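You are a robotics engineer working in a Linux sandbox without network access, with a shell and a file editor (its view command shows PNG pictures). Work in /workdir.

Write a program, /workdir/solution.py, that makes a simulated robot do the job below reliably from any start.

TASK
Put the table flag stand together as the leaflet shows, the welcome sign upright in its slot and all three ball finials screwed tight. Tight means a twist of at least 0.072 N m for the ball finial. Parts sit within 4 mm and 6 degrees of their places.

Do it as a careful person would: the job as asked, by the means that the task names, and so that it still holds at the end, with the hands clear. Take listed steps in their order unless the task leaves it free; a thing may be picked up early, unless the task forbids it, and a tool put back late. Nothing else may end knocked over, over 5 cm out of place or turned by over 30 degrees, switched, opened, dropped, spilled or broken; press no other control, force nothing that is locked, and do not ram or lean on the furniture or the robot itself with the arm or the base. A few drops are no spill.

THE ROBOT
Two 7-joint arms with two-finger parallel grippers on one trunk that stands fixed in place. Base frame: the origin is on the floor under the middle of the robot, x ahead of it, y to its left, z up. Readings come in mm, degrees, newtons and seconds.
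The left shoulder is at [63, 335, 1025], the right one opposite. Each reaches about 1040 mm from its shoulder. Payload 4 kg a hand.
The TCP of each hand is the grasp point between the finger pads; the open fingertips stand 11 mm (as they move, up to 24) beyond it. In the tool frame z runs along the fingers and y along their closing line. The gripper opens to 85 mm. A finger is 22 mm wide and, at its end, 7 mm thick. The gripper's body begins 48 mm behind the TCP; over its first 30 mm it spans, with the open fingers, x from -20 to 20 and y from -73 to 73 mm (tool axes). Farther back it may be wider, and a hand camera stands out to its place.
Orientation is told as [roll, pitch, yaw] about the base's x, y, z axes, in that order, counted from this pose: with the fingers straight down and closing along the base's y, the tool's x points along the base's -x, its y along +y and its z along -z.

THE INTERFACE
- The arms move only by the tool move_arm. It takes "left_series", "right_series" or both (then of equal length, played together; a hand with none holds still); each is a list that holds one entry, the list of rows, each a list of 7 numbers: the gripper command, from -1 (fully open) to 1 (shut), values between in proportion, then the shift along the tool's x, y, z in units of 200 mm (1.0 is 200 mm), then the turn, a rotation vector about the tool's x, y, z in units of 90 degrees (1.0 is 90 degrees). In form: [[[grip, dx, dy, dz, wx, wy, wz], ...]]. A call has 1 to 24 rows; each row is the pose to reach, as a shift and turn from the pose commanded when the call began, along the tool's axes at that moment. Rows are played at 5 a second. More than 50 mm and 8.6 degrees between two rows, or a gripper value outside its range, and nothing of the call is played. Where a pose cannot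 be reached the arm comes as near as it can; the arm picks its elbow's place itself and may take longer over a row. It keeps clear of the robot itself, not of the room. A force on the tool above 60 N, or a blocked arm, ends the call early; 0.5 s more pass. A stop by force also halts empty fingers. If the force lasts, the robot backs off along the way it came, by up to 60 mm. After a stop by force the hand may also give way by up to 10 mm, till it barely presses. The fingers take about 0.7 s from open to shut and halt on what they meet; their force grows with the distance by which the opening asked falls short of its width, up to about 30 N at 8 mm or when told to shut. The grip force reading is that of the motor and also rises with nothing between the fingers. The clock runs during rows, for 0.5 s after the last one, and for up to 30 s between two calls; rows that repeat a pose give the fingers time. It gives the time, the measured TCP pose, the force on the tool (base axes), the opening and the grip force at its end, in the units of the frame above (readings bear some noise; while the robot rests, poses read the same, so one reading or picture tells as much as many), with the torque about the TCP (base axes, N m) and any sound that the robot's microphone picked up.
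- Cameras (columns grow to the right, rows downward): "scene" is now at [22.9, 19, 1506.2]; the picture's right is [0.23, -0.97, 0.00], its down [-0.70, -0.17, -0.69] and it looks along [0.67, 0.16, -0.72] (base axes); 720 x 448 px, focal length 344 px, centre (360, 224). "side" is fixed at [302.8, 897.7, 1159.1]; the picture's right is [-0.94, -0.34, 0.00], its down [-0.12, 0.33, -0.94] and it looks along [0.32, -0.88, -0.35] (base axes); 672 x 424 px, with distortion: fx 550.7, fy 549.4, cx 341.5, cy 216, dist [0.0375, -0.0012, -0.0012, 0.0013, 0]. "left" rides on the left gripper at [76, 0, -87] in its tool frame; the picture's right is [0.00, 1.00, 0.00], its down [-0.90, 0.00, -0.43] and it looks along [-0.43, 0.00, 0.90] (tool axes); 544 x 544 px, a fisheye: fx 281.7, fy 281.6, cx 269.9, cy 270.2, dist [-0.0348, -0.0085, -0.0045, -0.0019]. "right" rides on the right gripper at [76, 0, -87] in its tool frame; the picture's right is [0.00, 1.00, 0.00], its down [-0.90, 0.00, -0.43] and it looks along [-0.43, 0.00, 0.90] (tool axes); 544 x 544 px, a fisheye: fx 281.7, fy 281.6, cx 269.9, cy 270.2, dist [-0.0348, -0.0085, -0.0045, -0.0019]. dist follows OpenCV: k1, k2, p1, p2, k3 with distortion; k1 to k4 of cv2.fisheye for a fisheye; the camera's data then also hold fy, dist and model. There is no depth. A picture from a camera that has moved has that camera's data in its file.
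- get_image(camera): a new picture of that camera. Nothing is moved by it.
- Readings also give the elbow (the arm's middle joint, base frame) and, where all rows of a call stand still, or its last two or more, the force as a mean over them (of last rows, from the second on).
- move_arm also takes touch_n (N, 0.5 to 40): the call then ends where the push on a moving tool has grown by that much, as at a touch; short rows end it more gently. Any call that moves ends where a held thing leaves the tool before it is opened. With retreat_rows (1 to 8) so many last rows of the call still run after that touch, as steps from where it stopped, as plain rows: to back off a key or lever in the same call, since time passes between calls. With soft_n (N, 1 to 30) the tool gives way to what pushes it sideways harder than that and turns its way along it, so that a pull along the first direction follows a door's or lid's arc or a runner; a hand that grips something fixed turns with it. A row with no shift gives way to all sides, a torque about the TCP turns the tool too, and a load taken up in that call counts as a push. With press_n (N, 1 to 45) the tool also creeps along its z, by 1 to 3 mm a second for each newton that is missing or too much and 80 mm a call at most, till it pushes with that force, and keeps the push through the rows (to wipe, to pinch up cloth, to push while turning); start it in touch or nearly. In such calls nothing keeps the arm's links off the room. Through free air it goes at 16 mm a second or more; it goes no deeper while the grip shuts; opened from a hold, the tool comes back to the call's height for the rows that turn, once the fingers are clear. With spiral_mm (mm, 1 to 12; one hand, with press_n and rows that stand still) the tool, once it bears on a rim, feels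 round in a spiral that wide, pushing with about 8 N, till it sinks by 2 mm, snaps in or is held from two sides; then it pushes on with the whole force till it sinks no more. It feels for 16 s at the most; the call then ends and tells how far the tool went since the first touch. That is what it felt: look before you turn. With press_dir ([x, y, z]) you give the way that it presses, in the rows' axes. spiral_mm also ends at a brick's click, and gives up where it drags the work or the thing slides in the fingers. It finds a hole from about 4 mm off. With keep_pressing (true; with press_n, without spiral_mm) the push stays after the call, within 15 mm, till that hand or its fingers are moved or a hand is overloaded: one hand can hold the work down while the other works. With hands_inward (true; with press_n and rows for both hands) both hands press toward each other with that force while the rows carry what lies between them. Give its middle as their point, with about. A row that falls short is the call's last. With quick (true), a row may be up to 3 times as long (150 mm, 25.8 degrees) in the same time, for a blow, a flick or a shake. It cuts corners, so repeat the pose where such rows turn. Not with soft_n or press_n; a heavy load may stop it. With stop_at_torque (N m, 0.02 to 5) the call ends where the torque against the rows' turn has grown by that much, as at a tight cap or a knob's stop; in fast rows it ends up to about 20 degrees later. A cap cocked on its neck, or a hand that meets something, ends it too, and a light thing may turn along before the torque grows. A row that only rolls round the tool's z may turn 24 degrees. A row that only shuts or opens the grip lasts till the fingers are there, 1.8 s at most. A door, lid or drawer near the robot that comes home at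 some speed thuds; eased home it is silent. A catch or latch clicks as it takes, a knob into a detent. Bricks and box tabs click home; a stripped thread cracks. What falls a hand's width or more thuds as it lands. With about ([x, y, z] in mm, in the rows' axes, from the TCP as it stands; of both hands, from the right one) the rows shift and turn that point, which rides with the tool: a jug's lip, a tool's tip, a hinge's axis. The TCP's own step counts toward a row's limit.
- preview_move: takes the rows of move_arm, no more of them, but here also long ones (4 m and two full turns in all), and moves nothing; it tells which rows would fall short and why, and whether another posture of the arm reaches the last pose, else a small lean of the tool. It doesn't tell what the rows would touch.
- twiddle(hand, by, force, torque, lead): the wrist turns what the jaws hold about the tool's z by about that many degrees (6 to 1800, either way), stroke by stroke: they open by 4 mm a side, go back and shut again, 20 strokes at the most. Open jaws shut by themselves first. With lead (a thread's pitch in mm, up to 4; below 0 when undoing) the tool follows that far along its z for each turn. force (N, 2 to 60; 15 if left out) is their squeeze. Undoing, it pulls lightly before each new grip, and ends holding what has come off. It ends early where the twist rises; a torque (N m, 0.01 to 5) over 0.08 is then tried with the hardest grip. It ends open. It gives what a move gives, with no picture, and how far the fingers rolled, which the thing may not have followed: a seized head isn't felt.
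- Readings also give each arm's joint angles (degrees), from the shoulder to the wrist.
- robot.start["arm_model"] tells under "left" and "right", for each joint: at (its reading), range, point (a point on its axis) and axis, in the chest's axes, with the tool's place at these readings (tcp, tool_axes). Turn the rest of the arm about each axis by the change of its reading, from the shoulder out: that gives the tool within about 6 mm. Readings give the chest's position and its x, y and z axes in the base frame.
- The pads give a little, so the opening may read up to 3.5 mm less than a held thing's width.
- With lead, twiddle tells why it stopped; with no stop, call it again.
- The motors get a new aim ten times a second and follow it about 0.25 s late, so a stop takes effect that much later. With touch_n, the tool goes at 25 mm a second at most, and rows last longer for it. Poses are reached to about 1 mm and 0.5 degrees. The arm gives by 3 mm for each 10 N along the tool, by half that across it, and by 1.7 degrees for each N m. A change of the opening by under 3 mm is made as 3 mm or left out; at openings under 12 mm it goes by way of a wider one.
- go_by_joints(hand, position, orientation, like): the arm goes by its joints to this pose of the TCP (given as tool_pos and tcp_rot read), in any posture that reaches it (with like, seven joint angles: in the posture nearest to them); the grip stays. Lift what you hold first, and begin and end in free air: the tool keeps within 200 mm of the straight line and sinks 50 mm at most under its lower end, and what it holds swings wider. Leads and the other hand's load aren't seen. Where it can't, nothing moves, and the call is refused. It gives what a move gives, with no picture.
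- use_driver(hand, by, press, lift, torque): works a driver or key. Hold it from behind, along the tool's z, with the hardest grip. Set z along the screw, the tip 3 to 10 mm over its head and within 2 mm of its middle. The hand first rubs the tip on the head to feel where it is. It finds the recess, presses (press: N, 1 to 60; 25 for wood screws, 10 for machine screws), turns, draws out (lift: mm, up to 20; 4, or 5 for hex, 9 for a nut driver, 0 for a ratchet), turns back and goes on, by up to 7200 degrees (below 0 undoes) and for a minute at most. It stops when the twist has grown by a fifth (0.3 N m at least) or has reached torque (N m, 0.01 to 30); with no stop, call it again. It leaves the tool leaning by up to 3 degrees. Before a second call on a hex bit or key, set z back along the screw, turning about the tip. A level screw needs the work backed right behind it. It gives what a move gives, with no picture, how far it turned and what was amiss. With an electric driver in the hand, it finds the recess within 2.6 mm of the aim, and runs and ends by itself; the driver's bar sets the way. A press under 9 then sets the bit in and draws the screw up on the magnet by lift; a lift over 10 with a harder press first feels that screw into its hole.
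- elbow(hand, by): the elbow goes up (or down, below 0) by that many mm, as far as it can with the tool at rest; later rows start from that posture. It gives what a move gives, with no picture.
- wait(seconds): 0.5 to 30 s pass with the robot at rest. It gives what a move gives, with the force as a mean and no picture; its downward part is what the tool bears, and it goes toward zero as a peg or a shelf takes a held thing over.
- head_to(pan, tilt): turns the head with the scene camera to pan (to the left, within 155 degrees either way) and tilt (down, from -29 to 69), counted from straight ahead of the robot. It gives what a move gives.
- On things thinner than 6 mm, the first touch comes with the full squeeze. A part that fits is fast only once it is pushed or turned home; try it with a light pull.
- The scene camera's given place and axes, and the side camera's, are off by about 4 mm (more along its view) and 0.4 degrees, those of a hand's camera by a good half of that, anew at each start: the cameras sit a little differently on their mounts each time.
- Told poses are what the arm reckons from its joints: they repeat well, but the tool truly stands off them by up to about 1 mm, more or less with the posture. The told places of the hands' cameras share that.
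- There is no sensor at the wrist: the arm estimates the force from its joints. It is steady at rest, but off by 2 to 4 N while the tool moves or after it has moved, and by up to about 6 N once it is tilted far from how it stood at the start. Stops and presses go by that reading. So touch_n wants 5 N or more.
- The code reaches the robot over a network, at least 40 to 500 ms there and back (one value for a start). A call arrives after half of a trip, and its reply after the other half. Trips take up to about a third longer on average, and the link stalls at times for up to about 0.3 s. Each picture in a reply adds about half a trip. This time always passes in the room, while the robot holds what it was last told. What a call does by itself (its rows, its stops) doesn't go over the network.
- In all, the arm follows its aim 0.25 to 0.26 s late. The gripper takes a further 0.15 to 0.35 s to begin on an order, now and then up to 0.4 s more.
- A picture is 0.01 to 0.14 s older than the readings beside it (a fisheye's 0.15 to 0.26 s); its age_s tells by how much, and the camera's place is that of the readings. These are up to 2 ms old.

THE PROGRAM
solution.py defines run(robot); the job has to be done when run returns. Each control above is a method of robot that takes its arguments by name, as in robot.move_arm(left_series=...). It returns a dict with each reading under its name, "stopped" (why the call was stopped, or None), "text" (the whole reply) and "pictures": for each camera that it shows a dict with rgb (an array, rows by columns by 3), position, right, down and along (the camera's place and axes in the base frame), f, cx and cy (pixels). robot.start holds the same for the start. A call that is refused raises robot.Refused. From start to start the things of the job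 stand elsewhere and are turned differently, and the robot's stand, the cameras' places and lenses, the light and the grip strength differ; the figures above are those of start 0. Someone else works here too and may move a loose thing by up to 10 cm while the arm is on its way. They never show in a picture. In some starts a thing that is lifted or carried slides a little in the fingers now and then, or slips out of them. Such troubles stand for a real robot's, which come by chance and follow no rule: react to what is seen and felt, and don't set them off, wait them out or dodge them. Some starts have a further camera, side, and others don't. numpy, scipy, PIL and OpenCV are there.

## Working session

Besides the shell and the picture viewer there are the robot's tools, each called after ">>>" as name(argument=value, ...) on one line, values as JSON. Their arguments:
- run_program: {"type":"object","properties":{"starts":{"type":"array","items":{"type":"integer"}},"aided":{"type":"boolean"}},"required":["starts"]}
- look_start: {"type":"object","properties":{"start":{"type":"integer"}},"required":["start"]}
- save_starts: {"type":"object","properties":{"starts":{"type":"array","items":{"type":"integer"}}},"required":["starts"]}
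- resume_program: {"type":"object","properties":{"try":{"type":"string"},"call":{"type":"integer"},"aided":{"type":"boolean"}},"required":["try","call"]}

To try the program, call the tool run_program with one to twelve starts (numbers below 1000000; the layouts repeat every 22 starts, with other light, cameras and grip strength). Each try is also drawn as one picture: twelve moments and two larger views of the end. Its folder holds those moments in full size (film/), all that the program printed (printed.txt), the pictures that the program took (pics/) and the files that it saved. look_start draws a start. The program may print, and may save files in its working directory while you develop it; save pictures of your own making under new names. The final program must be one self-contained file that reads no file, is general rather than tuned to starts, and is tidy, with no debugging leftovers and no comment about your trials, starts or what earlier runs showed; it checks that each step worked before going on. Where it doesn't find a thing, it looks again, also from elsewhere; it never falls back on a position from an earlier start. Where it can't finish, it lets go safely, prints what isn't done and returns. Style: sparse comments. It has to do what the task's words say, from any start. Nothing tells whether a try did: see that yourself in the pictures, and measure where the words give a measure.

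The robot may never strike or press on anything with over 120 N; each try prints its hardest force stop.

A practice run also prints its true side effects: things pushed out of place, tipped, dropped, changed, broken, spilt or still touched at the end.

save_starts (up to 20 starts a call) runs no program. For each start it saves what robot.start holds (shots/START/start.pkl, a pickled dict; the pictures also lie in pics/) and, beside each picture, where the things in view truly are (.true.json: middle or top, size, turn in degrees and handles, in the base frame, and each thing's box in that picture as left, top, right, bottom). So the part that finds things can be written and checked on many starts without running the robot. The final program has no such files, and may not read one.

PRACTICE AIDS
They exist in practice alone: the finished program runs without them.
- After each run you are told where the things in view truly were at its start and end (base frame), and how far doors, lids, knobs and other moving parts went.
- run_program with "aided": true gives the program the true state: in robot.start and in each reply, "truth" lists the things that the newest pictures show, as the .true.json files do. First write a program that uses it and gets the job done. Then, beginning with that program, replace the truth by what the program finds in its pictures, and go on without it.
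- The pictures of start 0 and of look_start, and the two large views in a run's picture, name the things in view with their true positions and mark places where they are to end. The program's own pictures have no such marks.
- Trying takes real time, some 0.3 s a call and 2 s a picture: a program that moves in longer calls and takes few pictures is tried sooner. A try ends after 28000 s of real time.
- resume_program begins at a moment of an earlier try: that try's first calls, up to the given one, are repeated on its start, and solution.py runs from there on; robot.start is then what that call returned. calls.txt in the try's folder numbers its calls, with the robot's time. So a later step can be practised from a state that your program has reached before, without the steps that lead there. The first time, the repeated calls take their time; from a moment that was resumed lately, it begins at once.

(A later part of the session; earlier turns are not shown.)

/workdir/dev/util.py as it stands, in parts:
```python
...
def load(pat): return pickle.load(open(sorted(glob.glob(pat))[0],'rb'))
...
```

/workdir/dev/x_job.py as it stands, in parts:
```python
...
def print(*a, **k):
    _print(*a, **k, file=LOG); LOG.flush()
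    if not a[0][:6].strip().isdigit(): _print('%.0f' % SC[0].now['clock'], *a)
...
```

```bash
cd /workdir/runs && grep -v "fit_load\|inspect\|close_in" 027_start7/log.txt | cut -c1-130 | awk '$1<1190' | grep -v "carry\|missing" | cut -c1-105 | head -70; awk '$1>=1150 && $1<1330' 027_start7/log.txt | cut -c1-250 | head -50
```

```text
     0 survey 
   100 examine red flag True p14 [ 641.5 -216.8  766.4] err [-0.5  0.2 -0.6] yaw -60/-60 tilt 0/0
   122 examine white flag True p16 [561.    7.4 768.1] err [-0.   0.4  1.1] yaw -6/-6 tilt 0/0
   122  survey []
   138 examine pink flag True p18 [802.8  28.1 768.9] err [-0.2  0.1  1.9] yaw -73/-73 tilt 0/0
   138 set_aside pink flag
   138 pick pink flag left w2 slew 0 lean 45 [798.   44.  797.2]
   172  set_aside True
   190 examine welcome sign True p22 [593.4 195.  765.5] err [ 1.4 -1.  -0.5] yaw -87/-87 tilt 0/0
   190 pick welcome sign left w4 slew 0 lean 0 [593.4 195.1 791.5]
   239  offset [ 0.7 -0.3  0.6]
   246  offset [ 0.6 -0.2  1.5]
   246  confirm f7 p30,31 base 343/533 204/335 d[ 0.3 -0.1 -0.1] err [ 1.3  1.1 -0.1] yaw -95/-95 tilt 0/
   266 examine short mast True p33 [672.9 410.3 814.4] err [ 0.9  0.3 -1.6] yaw -156/0 tilt 0/0
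   266 pick short mast left w12 slew 0 lean 45 [671.9 400.3 813.8]
   322  offset [ 0.7 28.9  1.1]
   328  offset [ 0.9 -0.7  2.1]
   336  offset [ 0.3 -0.9  0.4]
   336  confirm f13 p43,44 base 350/474 323/462 d[ 0.1 -0.3  0.4] err [ 2.  -0.3  0.4] yaw -95/-95 tilt 0
   366 examine short mast True p46 [742.7 410.  816.1] err [ 0.7 -1.   0.1] yaw 171/0 tilt 0/0
   366 pick short mast left w12 slew 0 lean 45 [736.4 402.3 815.5]
   422  offset [ 0.4 29.1  0.3]
   426  offset [ 0.3 28.4  0.1]
   432  offset [0.2 0.2 0.2]
   439  offset [ 0.5 -1.   0.3]
   439  confirm f20 p58,59 base 353/452 97/173 d[-0.6  0.1  0.3] err [ 2.  -0.4  0.3] yaw -95/-95 tilt 0/
   466 examine tall mast True p61 [813.  410.5 832. ] err [ 1.  -0.5 -1. ] yaw 8/0 tilt 0/0
   466 pick tall mast left w12 slew 0 lean 45 [803.1 409.1 813.9]
   524  offset [ 0.8 29.1  1. ]
   530  offset [ 0.8 -0.9  2.3]
   537  offset [ 0.3 -0.7  0.5]
   537  confirm f26 p71,72 base 395/504 246/366 d[ 0.  -0.3  0.3] err [ 2.2 -0.4  0.3] yaw -95/-95 tilt 0
   562 examine white flag True p74 [562.    6.6 769. ] err [ 1.  -0.4  2. ] yaw -6/-6 tilt 0/0
   562 pick white flag left w2 slew 0 lean 30 [541.8   8.7 799.9]
   580 REFUSED go_by_joints it found no way there; nothing moved
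   580 REFUSED go_by_joints it found no way there; nothing moved
   627  offset [0.6 1.6 0.3]
   634  offset [0.4 1.3 0.1]
   634  confirm f31 p82,83 short  21/31 28/36 d[-0.2 -0.2  0.2] err [ 0.3 -1.4 -1.9] yaw 85/-75 tilt 1/0;
   674 turn_mast left -16
   715 examine pink flag True p92 [ 550.8 -279.2  767.2] err [-0.2 -0.2  0.2] yaw -42/-41 tilt 0/0
   715 survey 
   816 examine red flag True p106 [ 641.3 -217.2  767.7] err [-0.7 -0.2  0.7] yaw -60/-60 tilt 0/0
   816  survey []
   830 examine pink flag True p108 [ 550.6 -279.1  767.2] err [-0.4 -0.1  0.2] yaw -42/-41 tilt 0/0
   830 pick pink flag left w2 slew 0 lean 30 [ 535.4 -265.7  798.1]
   855 REFUSED go_by_joints it found no way there; nothing moved
   897  offset [ 0.3 70.3  0.3]
   905  offset [0.2 1.8 0.3]
   912  offset [0.5 1.8 1.4]
   912  confirm f42 p118,119 short  16/31 30/39 d[-0.5  0.2 -0.3] err [-0.3 -0.8 -2.1] yaw 115/-92 tilt 0
   958 examine red flag True p123 [ 641.5 -217.5  766.9] err [-0.5 -0.5 -0.1] yaw -60/-60 tilt 0/0
   958 survey 
  1073 examine red flag True p137 [ 641.4 -217.   767.5] err [-0.6  0.   0.5] yaw -60/-60 tilt 0/0
  1073  survey []
  1093 examine red flag True p139 [ 641.8 -217.5  767.3] err [-0.2 -0.5  0.3] yaw -60/-60 tilt 0/0
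  1093 pick red flag left w2 slew 0 lean 30 [ 631.5 -200.1  798.1]
  1161  offset [ 1.1 69.9  0.4]
  1169  offset [0.8 0.8 0.5]
  1177  offset [0.6 0.8 0.9]
  1177  confirm f49 p149,150 tall m 30/47 40/56 d[-0.3  0.4 -0.3] err [-0.3 -0.2 -2.1] yaw -20/-37 tilt 0
  1157  fit_load f46 p142,143,144 tall m 36/58 57/101 71/98 d[-1.5 -1.1  0.1] err [-0.5 -0.5 -1.7] yaw -20/-37 tilt 0/0; red fl 38/51 68/118 117/145 d[0.3 1.  0.8] err [-0.2 -1.5 -0.6] yaw -95/-95 tilt 2/2
  1159  carry False lean 29
  1161  fit_load f47 p145,146 tall m 31/55 72/100 d[-0.  0. -0.] err [-0.5 -0.5 -1.8] yaw -20/-37 tilt 0/0; red fl 39/53 108/133 d[ 0.3  0.1 -0.2] err [ 0.3 -1.7 -0.7] yaw -94/-95 tilt 0/0
  1161  offset [ 1.1 69.9  0.4]
  1169  fit_load f48 p147,148 tall m 34/49 30/49 d[ 0.4 -0.  -0.1] err [-0.  -0.6 -1.8] yaw -20/-37 tilt 0/0; red fl 37/50 97/130 d[ 0.   0.4 -0.5] err [-0.  -1.7 -1.7] yaw -95/-95 tilt 0/0
  1169  offset [0.8 0.8 0.5]
  1177  offset [0.6 0.8 0.9]
  1177  confirm f49 p149,150 tall m 30/47 40/56 d[-0.3  0.4 -0.3] err [-0.3 -0.2 -2.1] yaw -20/-37 tilt 0/0; red fl 41/81 139/163 d[-0.7 -0.3  0.2] err [ 0.5 -1.3 -1.4] yaw -95/-95 tilt 1/0
  1219  inspect f50 p151,152 tall m 7/21 14/29 d[1.  0.9 0.2] err [ 0.7  0.8 -1.9] yaw -20/-37 tilt 0/0; red fl 95/139 81/123 d[0.4 0.9 1.3] err [ 0.9 -0.4 -0.1] yaw -95/-95 tilt 1/0
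  1235 examine ball finial True p154 [625.9 312.8 749.5] err [0.9 0.8 0.5] yaw 104/105 tilt 88/88
  1235 pick ball finial left w18 slew 0 lean 28 [627.3 300.  768.4]
  1253  close_in left open 17.7 off [-0.7  0.6 -0.7] F [-0.6, 1.4, 0.3] | f51 p155 ball f 25/43 d[-0.6 -0.6 -0. ] err [0.3 0.2 0.5] yaw 104/105 tilt 88/88
  1256  fit_load f52 p156 ball f 29/45 d[-0.2  0.1 -0.6] err [ 0.4 -0.5  0.3] yaw 104/72 tilt 87/88
  1268  carry True lean 60
  1283  fit_load f53 p157,158 short  41/57 34/51 d[1.8 0.3 1.2] err [ 1.1 -0.5 -1.2] yaw 115/-92 tilt 1/0; ball f 27/45 6/12 d[ 2.4 -0.8  0.4] err [ 1.4 -0.1  0.3] yaw 139/170 tilt 2/0
  1285  carry False lean 62
  1287  fit_load f54 p159,160 short  47/61 33/53 d[0.5 0.5 0.3] err [ 1.6  0.1 -0.9] yaw 115/-92 tilt 1/0; ball f 27/46 11/17 d[0.6 0.1 0.3] err [2.7 0.2 1.1] yaw -6/-172 tilt 2/3
  1287  offset [1.  9.6 1.8]
  1292  fit_load f55 p161,162 short  43/61 32/48 d[-0.2  0.1 -0. ] err [ 2.4  0.2 -0.9] yaw 115/-92 tilt 1/0; ball f 27/44 5/16 d[ 0.5  0.2 -0.1] err [3.5 0.4 0.8] yaw 1/-171 tilt 3/1
  1292  offset [1.7 1.3 1.9]
  1295  carry False lean 59
  1297  fit_load f56 p163,164 short  33/63 33/57 d[-0.6  0.3  6.5] err [ 1.8  0.5 -3.3] yaw 115/-93 tilt 3/1; ball f 25/43 7/16 d[ 0.9  0.  -0.2] err [3.6 1.  0.9] yaw 145/-172 tilt 1/1
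  1297  offset [4.7 3.7 3.8]
  1299  carry False lean 63
  1300  fit_load f57 p165 short  34/55 d[6.2 0.9 0.9] err [11.   2.4 -8.4] yaw 115/-94 tilt 4/3; ball f 30/48 d[2.6 0.8 0.4] err [6.2 1.6 1. ] yaw 11/-173 tilt 9/3
```

```bash
cd /workdir/runs && grep -h missing 027_*/log.txt | grep -v "welcome sign', 'tall" | cut -c1-100 | head -30; echo; awk '$1<275' 027_start21/log.txt | cut -c1-200; python - <<'E'
import pickle,glob
last=None
for f in sorted(glob.glob('/workdir/runs/027_start21/p0[0-4]*.pkl')):
    d=pickle.load(open(f,'rb')); b=[t for t in d['truth'] if 'base' in t['name']]
    if b and b[0]['centre']!=last: last=b[0]['centre']; print(f[-8:],d['now']['clock'],last,d['now']['left_tool_pos'],d['now']['right_tool_pos'])
E
```

```text
   481 missing ['tall mast']
   560 missing ['tall mast']
  1484 missing ['pink flag']
  1592 missing ['pink flag']
  1693 missing ['pink flag']
  1796 missing ['pink flag']
  1910 missing ['pink flag']
  2020 missing ['pink flag']
  2122 missing ['pink flag']
  2236 missing ['pink flag']
  2341 missing ['pink flag']
  2444 missing ['pink flag']
  2551 missing ['pink flag']
  2667 missing ['pink flag']
  2799 missing ['pink flag']
  2909 missing ['pink flag']
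  3018 missing ['pink flag']
  3126 missing ['pink flag']
   389 missing ['welcome sign']
   765 missing ['welcome sign']
  1349 missing ['short mast', 'pink flag']
  1517 missing ['short mast', 'pink flag', 'ball finial']
  1694 missing ['ball finial']
  1824 missing ['short mast', 'pink flag', 'ball finial']
  2322 missing ['ball finial']
  2398 missing ['ball finial']
  2515 missing ['ball finial']
  2543 missing ['ball finial']
   573 missing ['welcome sign']
   841 missing ['white flag']

     0 survey 
    82 missing ['welcome sign', 'tall mast', 'short mast', 'short mast', 'pink flag', 'red flag', 'white flag', 'ball finial', 'ball finial', 'ball finial']
    82  survey []
   119 examine ball finial True p14 [792.6 256.8 750.5] err [-0.4 -0.2  1.5] yaw 149/148 tilt 89/88
   119 set_aside ball finial
   119 pick ball finial left w18 slew 0 lean 14 [795.3 249.7 768.9]
   142  close_in left open 17.6 off [ 0.1 -0.  -0.7] F [2.6, 1.8, 2.6] | f1 p15 ball f 29/39 d[ 0.4 -0.9 -0. ] err [ 0.1 -1.   1.5] yaw 148/148 tilt 89/88
   145  fit_load f2 p16 ball f 28/39 d[-0.4  0.2 -0.1] err [-0.2 -1.1  1.5] yaw 148/127 tilt 89/88
   145 recover 
   149  fit_load f3 p17 ball f 23/39 d[ 0.   0.1 -0.4] err [ 0.7 -0.8  0.8] yaw 147/127 tilt 87/88
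   149 survey 
   217 examine tall mast True p27 [710.8 289.6 831.6] err [-0.2 -0.4 -1.4] yaw -112/-1 tilt 0/0
   217 examine tall mast True p27 [710.8 289.6 831.6] err [-0.2 -0.4 -1.4] yaw -112/-1 tilt 0/0
   240 examine short mast True p31 [569.8 293.2 815.3] err [-0.2 -0.8 -0.7] yaw -125/0 tilt 0/0
   240 examine short mast True p31 [569.8 293.2 815.3] err [-0.2 -0.8 -0.7] yaw -125/0 tilt 0/0
   240  survey []
   248  carry True lean 10
   274 examine welcome sign True p33 [623.4 168.1 766.5] err [ 0.4 -0.9  0.5] yaw 92/-87 tilt 0/0
   274 recover 
   274 survey 
p001.pkl 16.3 [733.0, 84.0, 755.0] [710.6, 419.5, 989.6] [430.0, -450.0, 1049.8]
p013.pkl 107.0 [800.0, 76.0, 755.0] [775.7, 212.5, 810.7] [429.9, -450.2, 1049.9]
```

```bash
cd /workdir/runs && awk '$1>95 && $1<140' 027_start0/log.txt | cut -c1-200; awk '$1>1290 && $1<1392' 027_start0/log.txt | cut -c1-260; echo ---9; awk '$1>1150 && $1<1750' 027_start9/log.txt | grep -v "carry" | cut -c1-230 | head -48
```

```text
   112 examine white flag True p14 [781.4   5.2 767.1] err [-0.6  0.2  0.1] yaw -96/-96 tilt 90/90
   112 set_aside white flag
   112 pick white flag left w55 slew 15 lean 34 [780.6  14.8 775.6]
   129  close_in left open 57.6 off [-0.7 -0.6  0.9] F [-0.9, 3.3, 1.0] | f1 p15 white  123/166 d[ 0.7 -0.6 -0. ] err [ 0.1 -0.4  0.1] yaw -96/-96 tilt 90/90
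   132  fit_load f2 p16 white  160/207 d[-0.9 -2.3  1.7] err [ 0.3 -1.2  0.7] yaw -89/-90 tilt 86/85
   138 REFUSED go_by_joints it found no way there; nothing moved
   138 REFUSED go_by_joints it found no way there; nothing moved
   138 REFUSED go_by_joints it found no way there; nothing moved
   138 REFUSED go_by_joints it found no way there; nothing moved
   138 recover 
  1300  inspect f57 p162 short  15/23 d[-0.4  0.1  0.8] err [ 0.1 -0.9  1.8] yaw 175/-49 tilt 4/0; pink f 100/144 d[ 0.6 -2.8 -2.8] err [-0.1 -0.2  2.5] yaw -92/-93 tilt 3/1; ball f 36/41 d[1.3 0.3 0. ] err [ 1.9 -0.8  0.4] yaw 8/180 tilt 1/0
  1300  screwing_plan ('left', array([ -4.8,  25. , 120. ]))
  1321  inspect f58 p163 short  25/46 d[-0.3 -0.3 -0.2] err [-0.2 -1.1  1.7] yaw 175/-49 tilt 4/0; pink f 167/219 d[-0.3 -0.3 -4.1] err [-0.4 -0.5 -1.5] yaw -92/-93 tilt 2/1; ball f 38/54 d[-0.3 -0.1 -2.4] err [ 1.7 -0.9 -1.9] yaw 9/180 tilt 1/0
  1327  close_in right open 11.7 off [-0.1 -0.   1.1] F [0.1, 0.3, 1.4] | f58 p163 short  25/46 d[-0.3 -0.3 -0.2] err [-0.2 -1.1  1.7] yaw 175/-49 tilt 4/0; pink f 167/219 d[-0.3 -0.3 -4.1] err [-0.4 -0.5 -1.5] yaw -92/-93 tilt 2/1; ball f 38/54 d[-0.3 -0.1 -2
  1328  inspect f59 p164 short  10/22 d[-0.5  0.8 -0.2] err [-0.7 -0.3  1.4] yaw 175/-49 tilt 4/0; pink f 181/281 d[1.6 0.6 0.9] err [-2.8  0.2 -0.6] yaw -88/-88 tilt 2/2; ball f 54/85 d[-1.3 -0.3 -0.3] err [-0.6 -0.2 -2.3] yaw 41/180 tilt 1/0
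  1339  inspect f60 p165,166 short  0/0 9/18 d[-0.8 -0.2 -0.7] err [-2.5 -0.5  0.8] yaw 175/-49 tilt 4/0; pink f 38/81 79/288 d[ 1.6  3.9 -3.3] err [-1.2  4.  -4. ] yaw -88/-88 tilt 3/2; ball f 0/12 27/103 d[-0.3  0.1 -2.2] err [-0.9 -0.1 -4.4] yaw 46/180 tilt
  1344  close_in left open 17.6 off [-0.2  0.1  0.5] F [-0.4, 1.4, 3.8] | f60 p165,166 short  0/0 9/18 d[-0.8 -0.2 -0.7] err [-2.5 -0.5  0.8] yaw 175/-49 tilt 4/0; pink f 38/81 79/288 d[ 1.6  3.9 -3.3] err [-1.2  4.  -4. ] yaw -88/-88 tilt 3/2; ball f 0/12 27/
  1347  finial_height -6.16 f61 p167 ball f 10/133 d[-0.   0.1 -4.7] err [-0.9  0.  -9.1] yaw 38/180 tilt 1/0
  1376  finial_height -9.25 f62 p168 ball f 1/15 d[ 0.1  0.1 -8.8] err [  1.2   0.1 -17. ] yaw 31/176 tilt 2/1
  1381 recover 
  1387 recover 
---9
  1160  close_in left open 54.8 off [ 0.1 -0.   0.4] F [0.1, -2.1, -0.7] | f37 p121 pink f 131/168 d[ 0.1 -0.1 -0. ] err [-0.1 -0.6  0.4] yaw 71/71 tilt 90/90
  1163  fit_load f38 p122 pink f 138/182 d[-0.3  0.7 -0.2] err [-0.5  0.3 -0.7] yaw 71/71 tilt 90/90
  1192  fit_load f39 p123,124 short  81/114 49/57 d[-0.2 -0.3  1. ] err [ 0.9 -0.6 -0.3] yaw -120/-36 tilt 0/0; pink f 130/183 113/150 d[1.4 0.5 0.2] err [1.3 0.  0.9] yaw -90/-90 tilt 180/180
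  1201  fit_load f40 p125,126 short  62/87 5/10 d[ 0.4 -0.8  0.1] err [ 1.3 -0.3 -0.2] yaw -120/-36 tilt 0/0; pink f 137/183 81/108 d[-0.  -0.1 -0.1] err [ 1.2 -0.4  0.9] yaw -90/-90 tilt 180/180
  1201  offset [0.5 0.4 0.4]
  1210  offset [0.9 0.5 1.4]
  1210  confirm f41 p127,128 short  43/68 30/38 d[-0.6  0.5 -0. ] err [ 0.7  0.1 -0.3] yaw -120/-36 tilt 0/0; pink f 124/168 113/144 d[-0.9  0.8 -0.3] err [ 0.6 -0.1  0.1] yaw -90/-91 tilt 178/178
  1254  inspect f42 p129,130 short  9/18 18/34 d[-0.6 -0.9 -0.1] err [ 0.1 -0.7 -0.3] yaw -120/-36 tilt 1/0; pink f 97/138 83/116 d[-1.  -0.7 -0.2] err [-0.4 -0.8 -0.1] yaw -91/-91 tilt 178/178
  1277 examine red flag True p132 [ 641.1 -164.6  782. ] err [-0.9  0.4  1. ] yaw -90/-90 tilt 0/0
  1277 missing ['ball finial']
  1277 pick red flag right w2 slew 0 lean 60 [ 641.1 -166.2  807. ]
  1296  close_in right open 1.2 off [-0.3  0.6  0.2] F [2.6, 0.1, -0.6] | f43 p133 red fl 121/177 d[-0.3 -0.  -0. ] err [-1.2  0.4  1. ] yaw -90/-90 tilt 0/0
  1299  fit_load f44 p134 red fl 21/27 d[ 0.5  0.2 -0.1] err [0.2 0.  0.5] yaw -87/-89 tilt 1/0
  1329  fit_load f45 p135,136,137 tall m 0/0 53/85 74/106 d[-1.4  0.3  0.2] err [ 0.   0.  -0.3] yaw -60/-4 tilt 0/0; red fl 16/29 33/40 144/179 d[-0.7 -0.4  0. ] err [-0.4  0.6 -0.1] yaw -92/-93 tilt 1/1
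  1338  fit_load f46 p138,139 tall m 4/6 46/62 d[-0.3 -0.  -0.2] err [-0.2  0.  -0.5] yaw -60/-4 tilt 0/0; red fl 22/29 95/125 d[-1.   0.1  0.3] err [-0.8  0.1  0.9] yaw -91/-91 tilt 0/0
  1338  offset [0.6 1.1 0.4]
  1347  offset [0.7 1.3 1.3]
  1347  confirm f47 p140,141 tall m 17/31 40/56 d[-0.8  0.1 -0.2] err [-1.   0.2 -0.7] yaw -60/-4 tilt 0/0; red fl 73/136 137/174 d[-0.8  0.1  0.3] err [-1.2 -0.2  0.3] yaw -91/-91 tilt 1/1
  1378  inspect f48 p142,143 tall m 3/12 29/43 d[ 0.8 -0.6 -0. ] err [-0.3 -0.4 -0.7] yaw -60/-4 tilt 0/0; red fl 78/135 91/124 d[ 0.4 -0.8 -0.5] err [-0.8 -1.  -0.2] yaw -91/-91 tilt 2/1
  1397 examine ball finial True p145 [519.1 187.  748.8] err [-0.9 -0.  -0.2] yaw -72/-72 tilt 86/88
  1397 missing ['ball finial']
  1397 pick ball finial left w18 slew 0 lean 26 [515.1 198.6 767.7]
  1415  close_in left open 17.5 off [-0.2  0.3 -0.3] F [0.1, 0.5, 0.4] | f49 p146 ball f 25/42 d[ 0.5 -0.2 -0. ] err [-0.4 -0.3 -0.2] yaw -72/-72 tilt 86/88
  1419  fit_load f50 p147 ball f 25/42 d[ 0.1  0.1 -0. ] err [ 0.3 -0.3  0.8] yaw -71/-56 tilt 88/88
  1445  fit_load f51 p148,149 short  51/62 4/8 d[ 0.5  0.8 -0. ] err [ 0.6  0.1 -0.3] yaw -120/-36 tilt 0/0; ball f 25/42 20/24 d[0.1 0.5 0.3] err [-0.4 -0.6  0.1] yaw 47/166 tilt 2/2
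  1450  fit_load f52 p150,151 short  47/61 7/8 d[0.4 0.3 0.3] err [ 1.   0.4 -0.1] yaw -120/-36 tilt 0/0; ball f 24/42 18/24 d[0.3 0.3 0.2] err [-0.   0.3  0.4] yaw 112/164 tilt 0/1
  1450  offset [ 0.5 10.1  0.7]
  1457  fit_load f53 p152,153 short  42/61 0/1 d[-0.1 -0.5 -0. ] err [-0.1 -0.1 -0.1] yaw -120/-37 tilt 1/0; ball f 25/41 18/22 d[-0.1 -0.1 -0.1] err [ 0.5 -0.1 -0.1] yaw -58/161 tilt 1/0
  1457  offset [ 0.3 -0.4  0.7]
  1466  offset [ 0.5 -0.2  0.4]
  1466  confirm f54 p154,155 short  37/47 0/1 d[-0.1  0.4 -0.1] err [-0.2  0.3 -0.2] yaw -120/-36 tilt 1/0; ball f 30/42 36/47 d[ 0.4  0.7 -0.3] err [-0.4  0.5 -0. ] yaw -54/161 tilt 0/0
  1479  inspect f55 p156 short  11/22 d[ 0.1 -0.1 -0. ] err [-0.1  0.2 -0.2] yaw -120/-36 tilt 1/0; pink f 99/126 d[ 0.7 -1.4  0.4] err [ 1.1 -0.5  1.1] yaw -90/-90 tilt 179/179; ball f 30/43 d[ 0.5 -0.6  0.4] err [ 0.1 -0.1  0.4]
  1479  screwing_plan ('left', array([-10.2,  18. , 150. ]))
  1506  inspect f56 p157 short  46/55 d[-0.7  1.1 -0.3] err [-0.8  1.3 -0.5] yaw -120/-36 tilt 1/0; pink f 145/213 d[-0.3  1.2 -1.7] err [ 0.7  0.7 -0.5] yaw -90/-90 tilt 178/179; ball f 47/59 d[ 0.1  1.1 -0.9] err [ 0.2  1.  -0.5
  1512  close_in right open 11.5 off [0.3 0.4 0. ] F [-3.6, -5.2, -2.7] | f56 p157 short  46/55 d[-0.7  1.1 -0.3] err [-0.8  1.3 -0.5] yaw -120/-36 tilt 1/0; pink f 145/213 d[-0.3  1.2 -1.7] err [ 0.7  0.7 -0.5] yaw -90/-90 tilt 1
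  1514  inspect f57 p158 short  22/30 d[0.4 0.9 0. ] err [-0.4  1.2 -0.5] yaw -120/-37 tilt 0/0; pink f 189/270 d[-0.   0.7  0.4] err [-0.3  0.5 -0.2] yaw -90/-90 tilt 179/179; ball f 67/91 d[0.  1.  0.2] err [ 0.2 -0.  -0.3] yaw 
  1525  inspect f58 p159,160 short  0/2 17/27 d[-0.4 -0.4  0.4] err [-0.8  0.7 -0.2] yaw -120/-37 tilt 1/0; pink f 26/52 184/271 d[-0.3 -0.6  0. ] err [ 0.3 -0.1 -0.2] yaw -91/-90 tilt 179/179; ball f 21/22 70/91 d[-0.8 -0.5 -0.1]
  1531  close_in left open 17.5 off [-0.6  0.1 -0.1] F [0.7, -2.7, -0.7] | f58 p159,160 short  0/2 17/27 d[-0.4 -0.4  0.4] err [-0.8  0.7 -0.2] yaw -120/-37 tilt 1/0; pink f 26/52 184/271 d[-0.3 -0.6  0. ] err [ 0.3 -0.1 -0.2] yaw
  1534  finial_height -2.59 f59 p161 ball f 26/33 d[ 0.1  0.5 -0. ] err [ 0.4  0.  -0.4] yaw -172/161 tilt 1/0
  1569  finial_height -3.78 f60 p162 ball f 23/31 d[-0.1 -0.2 -1.2] err [ 1.4  0.8 -0.6] yaw -171/71 tilt 1/1
  1605  finial_height -4.71 f61 p163 ball f 22/32 d[-0. -0. -1.] err [ 0.3  0.8 -0.6] yaw -171/-21 tilt 1/0
  1640  finial_height -5.87 f62 p164 ball f 24/36 d[-0.  -0.1 -1.3] err [ 0.3  0.7 -0.8] yaw -171/-111 tilt 1/0
  1676  finial_height -6.82 f63 p165 ball f 23/37 d[-0.1  0.  -1.3] err [ 0.2  0.7 -1.1] yaw -171/160 tilt 1/0
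  1712  finial_height -6.51 f64 p166 ball f 8/36 d[-0.1 -0.7 -0.7] err [ 1.1  0.  -0.8] yaw -172/99 tilt 1/1
```

```bash
cd /workdir; ls dev runs | head -100; wc -l dev/*.py; cat dev/build.sh
```

```text
dev:
a_core.py
b_boxes.py
b_shapes.py
base0.py
build.sh
c_vision.py
collect.py
core.py
d_motion.py
e_scene.py
exp.py
f_handling.py
g_job.py
lay.py
lib.py
mont.py
show.py
stats.py
t1.py
tcal.py
tchk.py
tdims.py
tdraw.py
tplan.py
trect.py
tsearch.py
util.py
x_hooks.py
x_job.py
x_survey.py

runs:
003_start0
004_start0
005_start7
006_start7
007_start7
008_start7
009_start7
010_start7
011_start7
012_start1
012_start2
012_start3
012_start4
012_start5
012_start6
013_start7
014_start7
015_start7
016_start7
017_start6
018_start6
019_start0
020_start26
020_start28
020_start30
020_start31
020_start33
020_start34
020_start37
020_start38
020_start39
020_start40
020_start41
020_start43
021_start37
022_start37
023_start0
024_start7
025_start7
026_start7
027_start0
027_start12
027_start17
027_start21
027_start7
027_start9
   183 dev/a_core.py
   105 dev/b_boxes.py
   197 dev/b_shapes.py
    39 dev/base0.py
   339 dev/c_vision.py
    44 dev/collect.py
   170 dev/core.py
   185 dev/d_motion.py
   188 dev/e_scene.py
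    59 dev/exp.py
   319 dev/f_handling.py
   282 dev/g_job.py
    18 dev/lay.py
    58 dev/lib.py
    16 dev/mont.py
    10 dev/show.py
    37 dev/stats.py
    37 dev/t1.py
    22 dev/tcal.py
    18 dev/tchk.py
    46 dev/tdims.py
    12 dev/tdraw.py
    30 dev/tplan.py
    16 dev/trect.py
    23 dev/tsearch.py
    30 dev/util.py
    37 dev/x_hooks.py
    60 dev/x_job.py
     7 dev/x_survey.py
  2587 total
cd /workdir/dev; cat a_core.py b_boxes.py b_shapes.py c_vision.py d_motion.py e_scene.py f_handling.py g_job.py > ../solution.py
if [ "$1" != clean ]; then cat x_hooks.py x_job.py $1 >> ../solution.py; fi
cd /tmp; python -c "exec(open(\"/workdir/solution.py\").read())"
```

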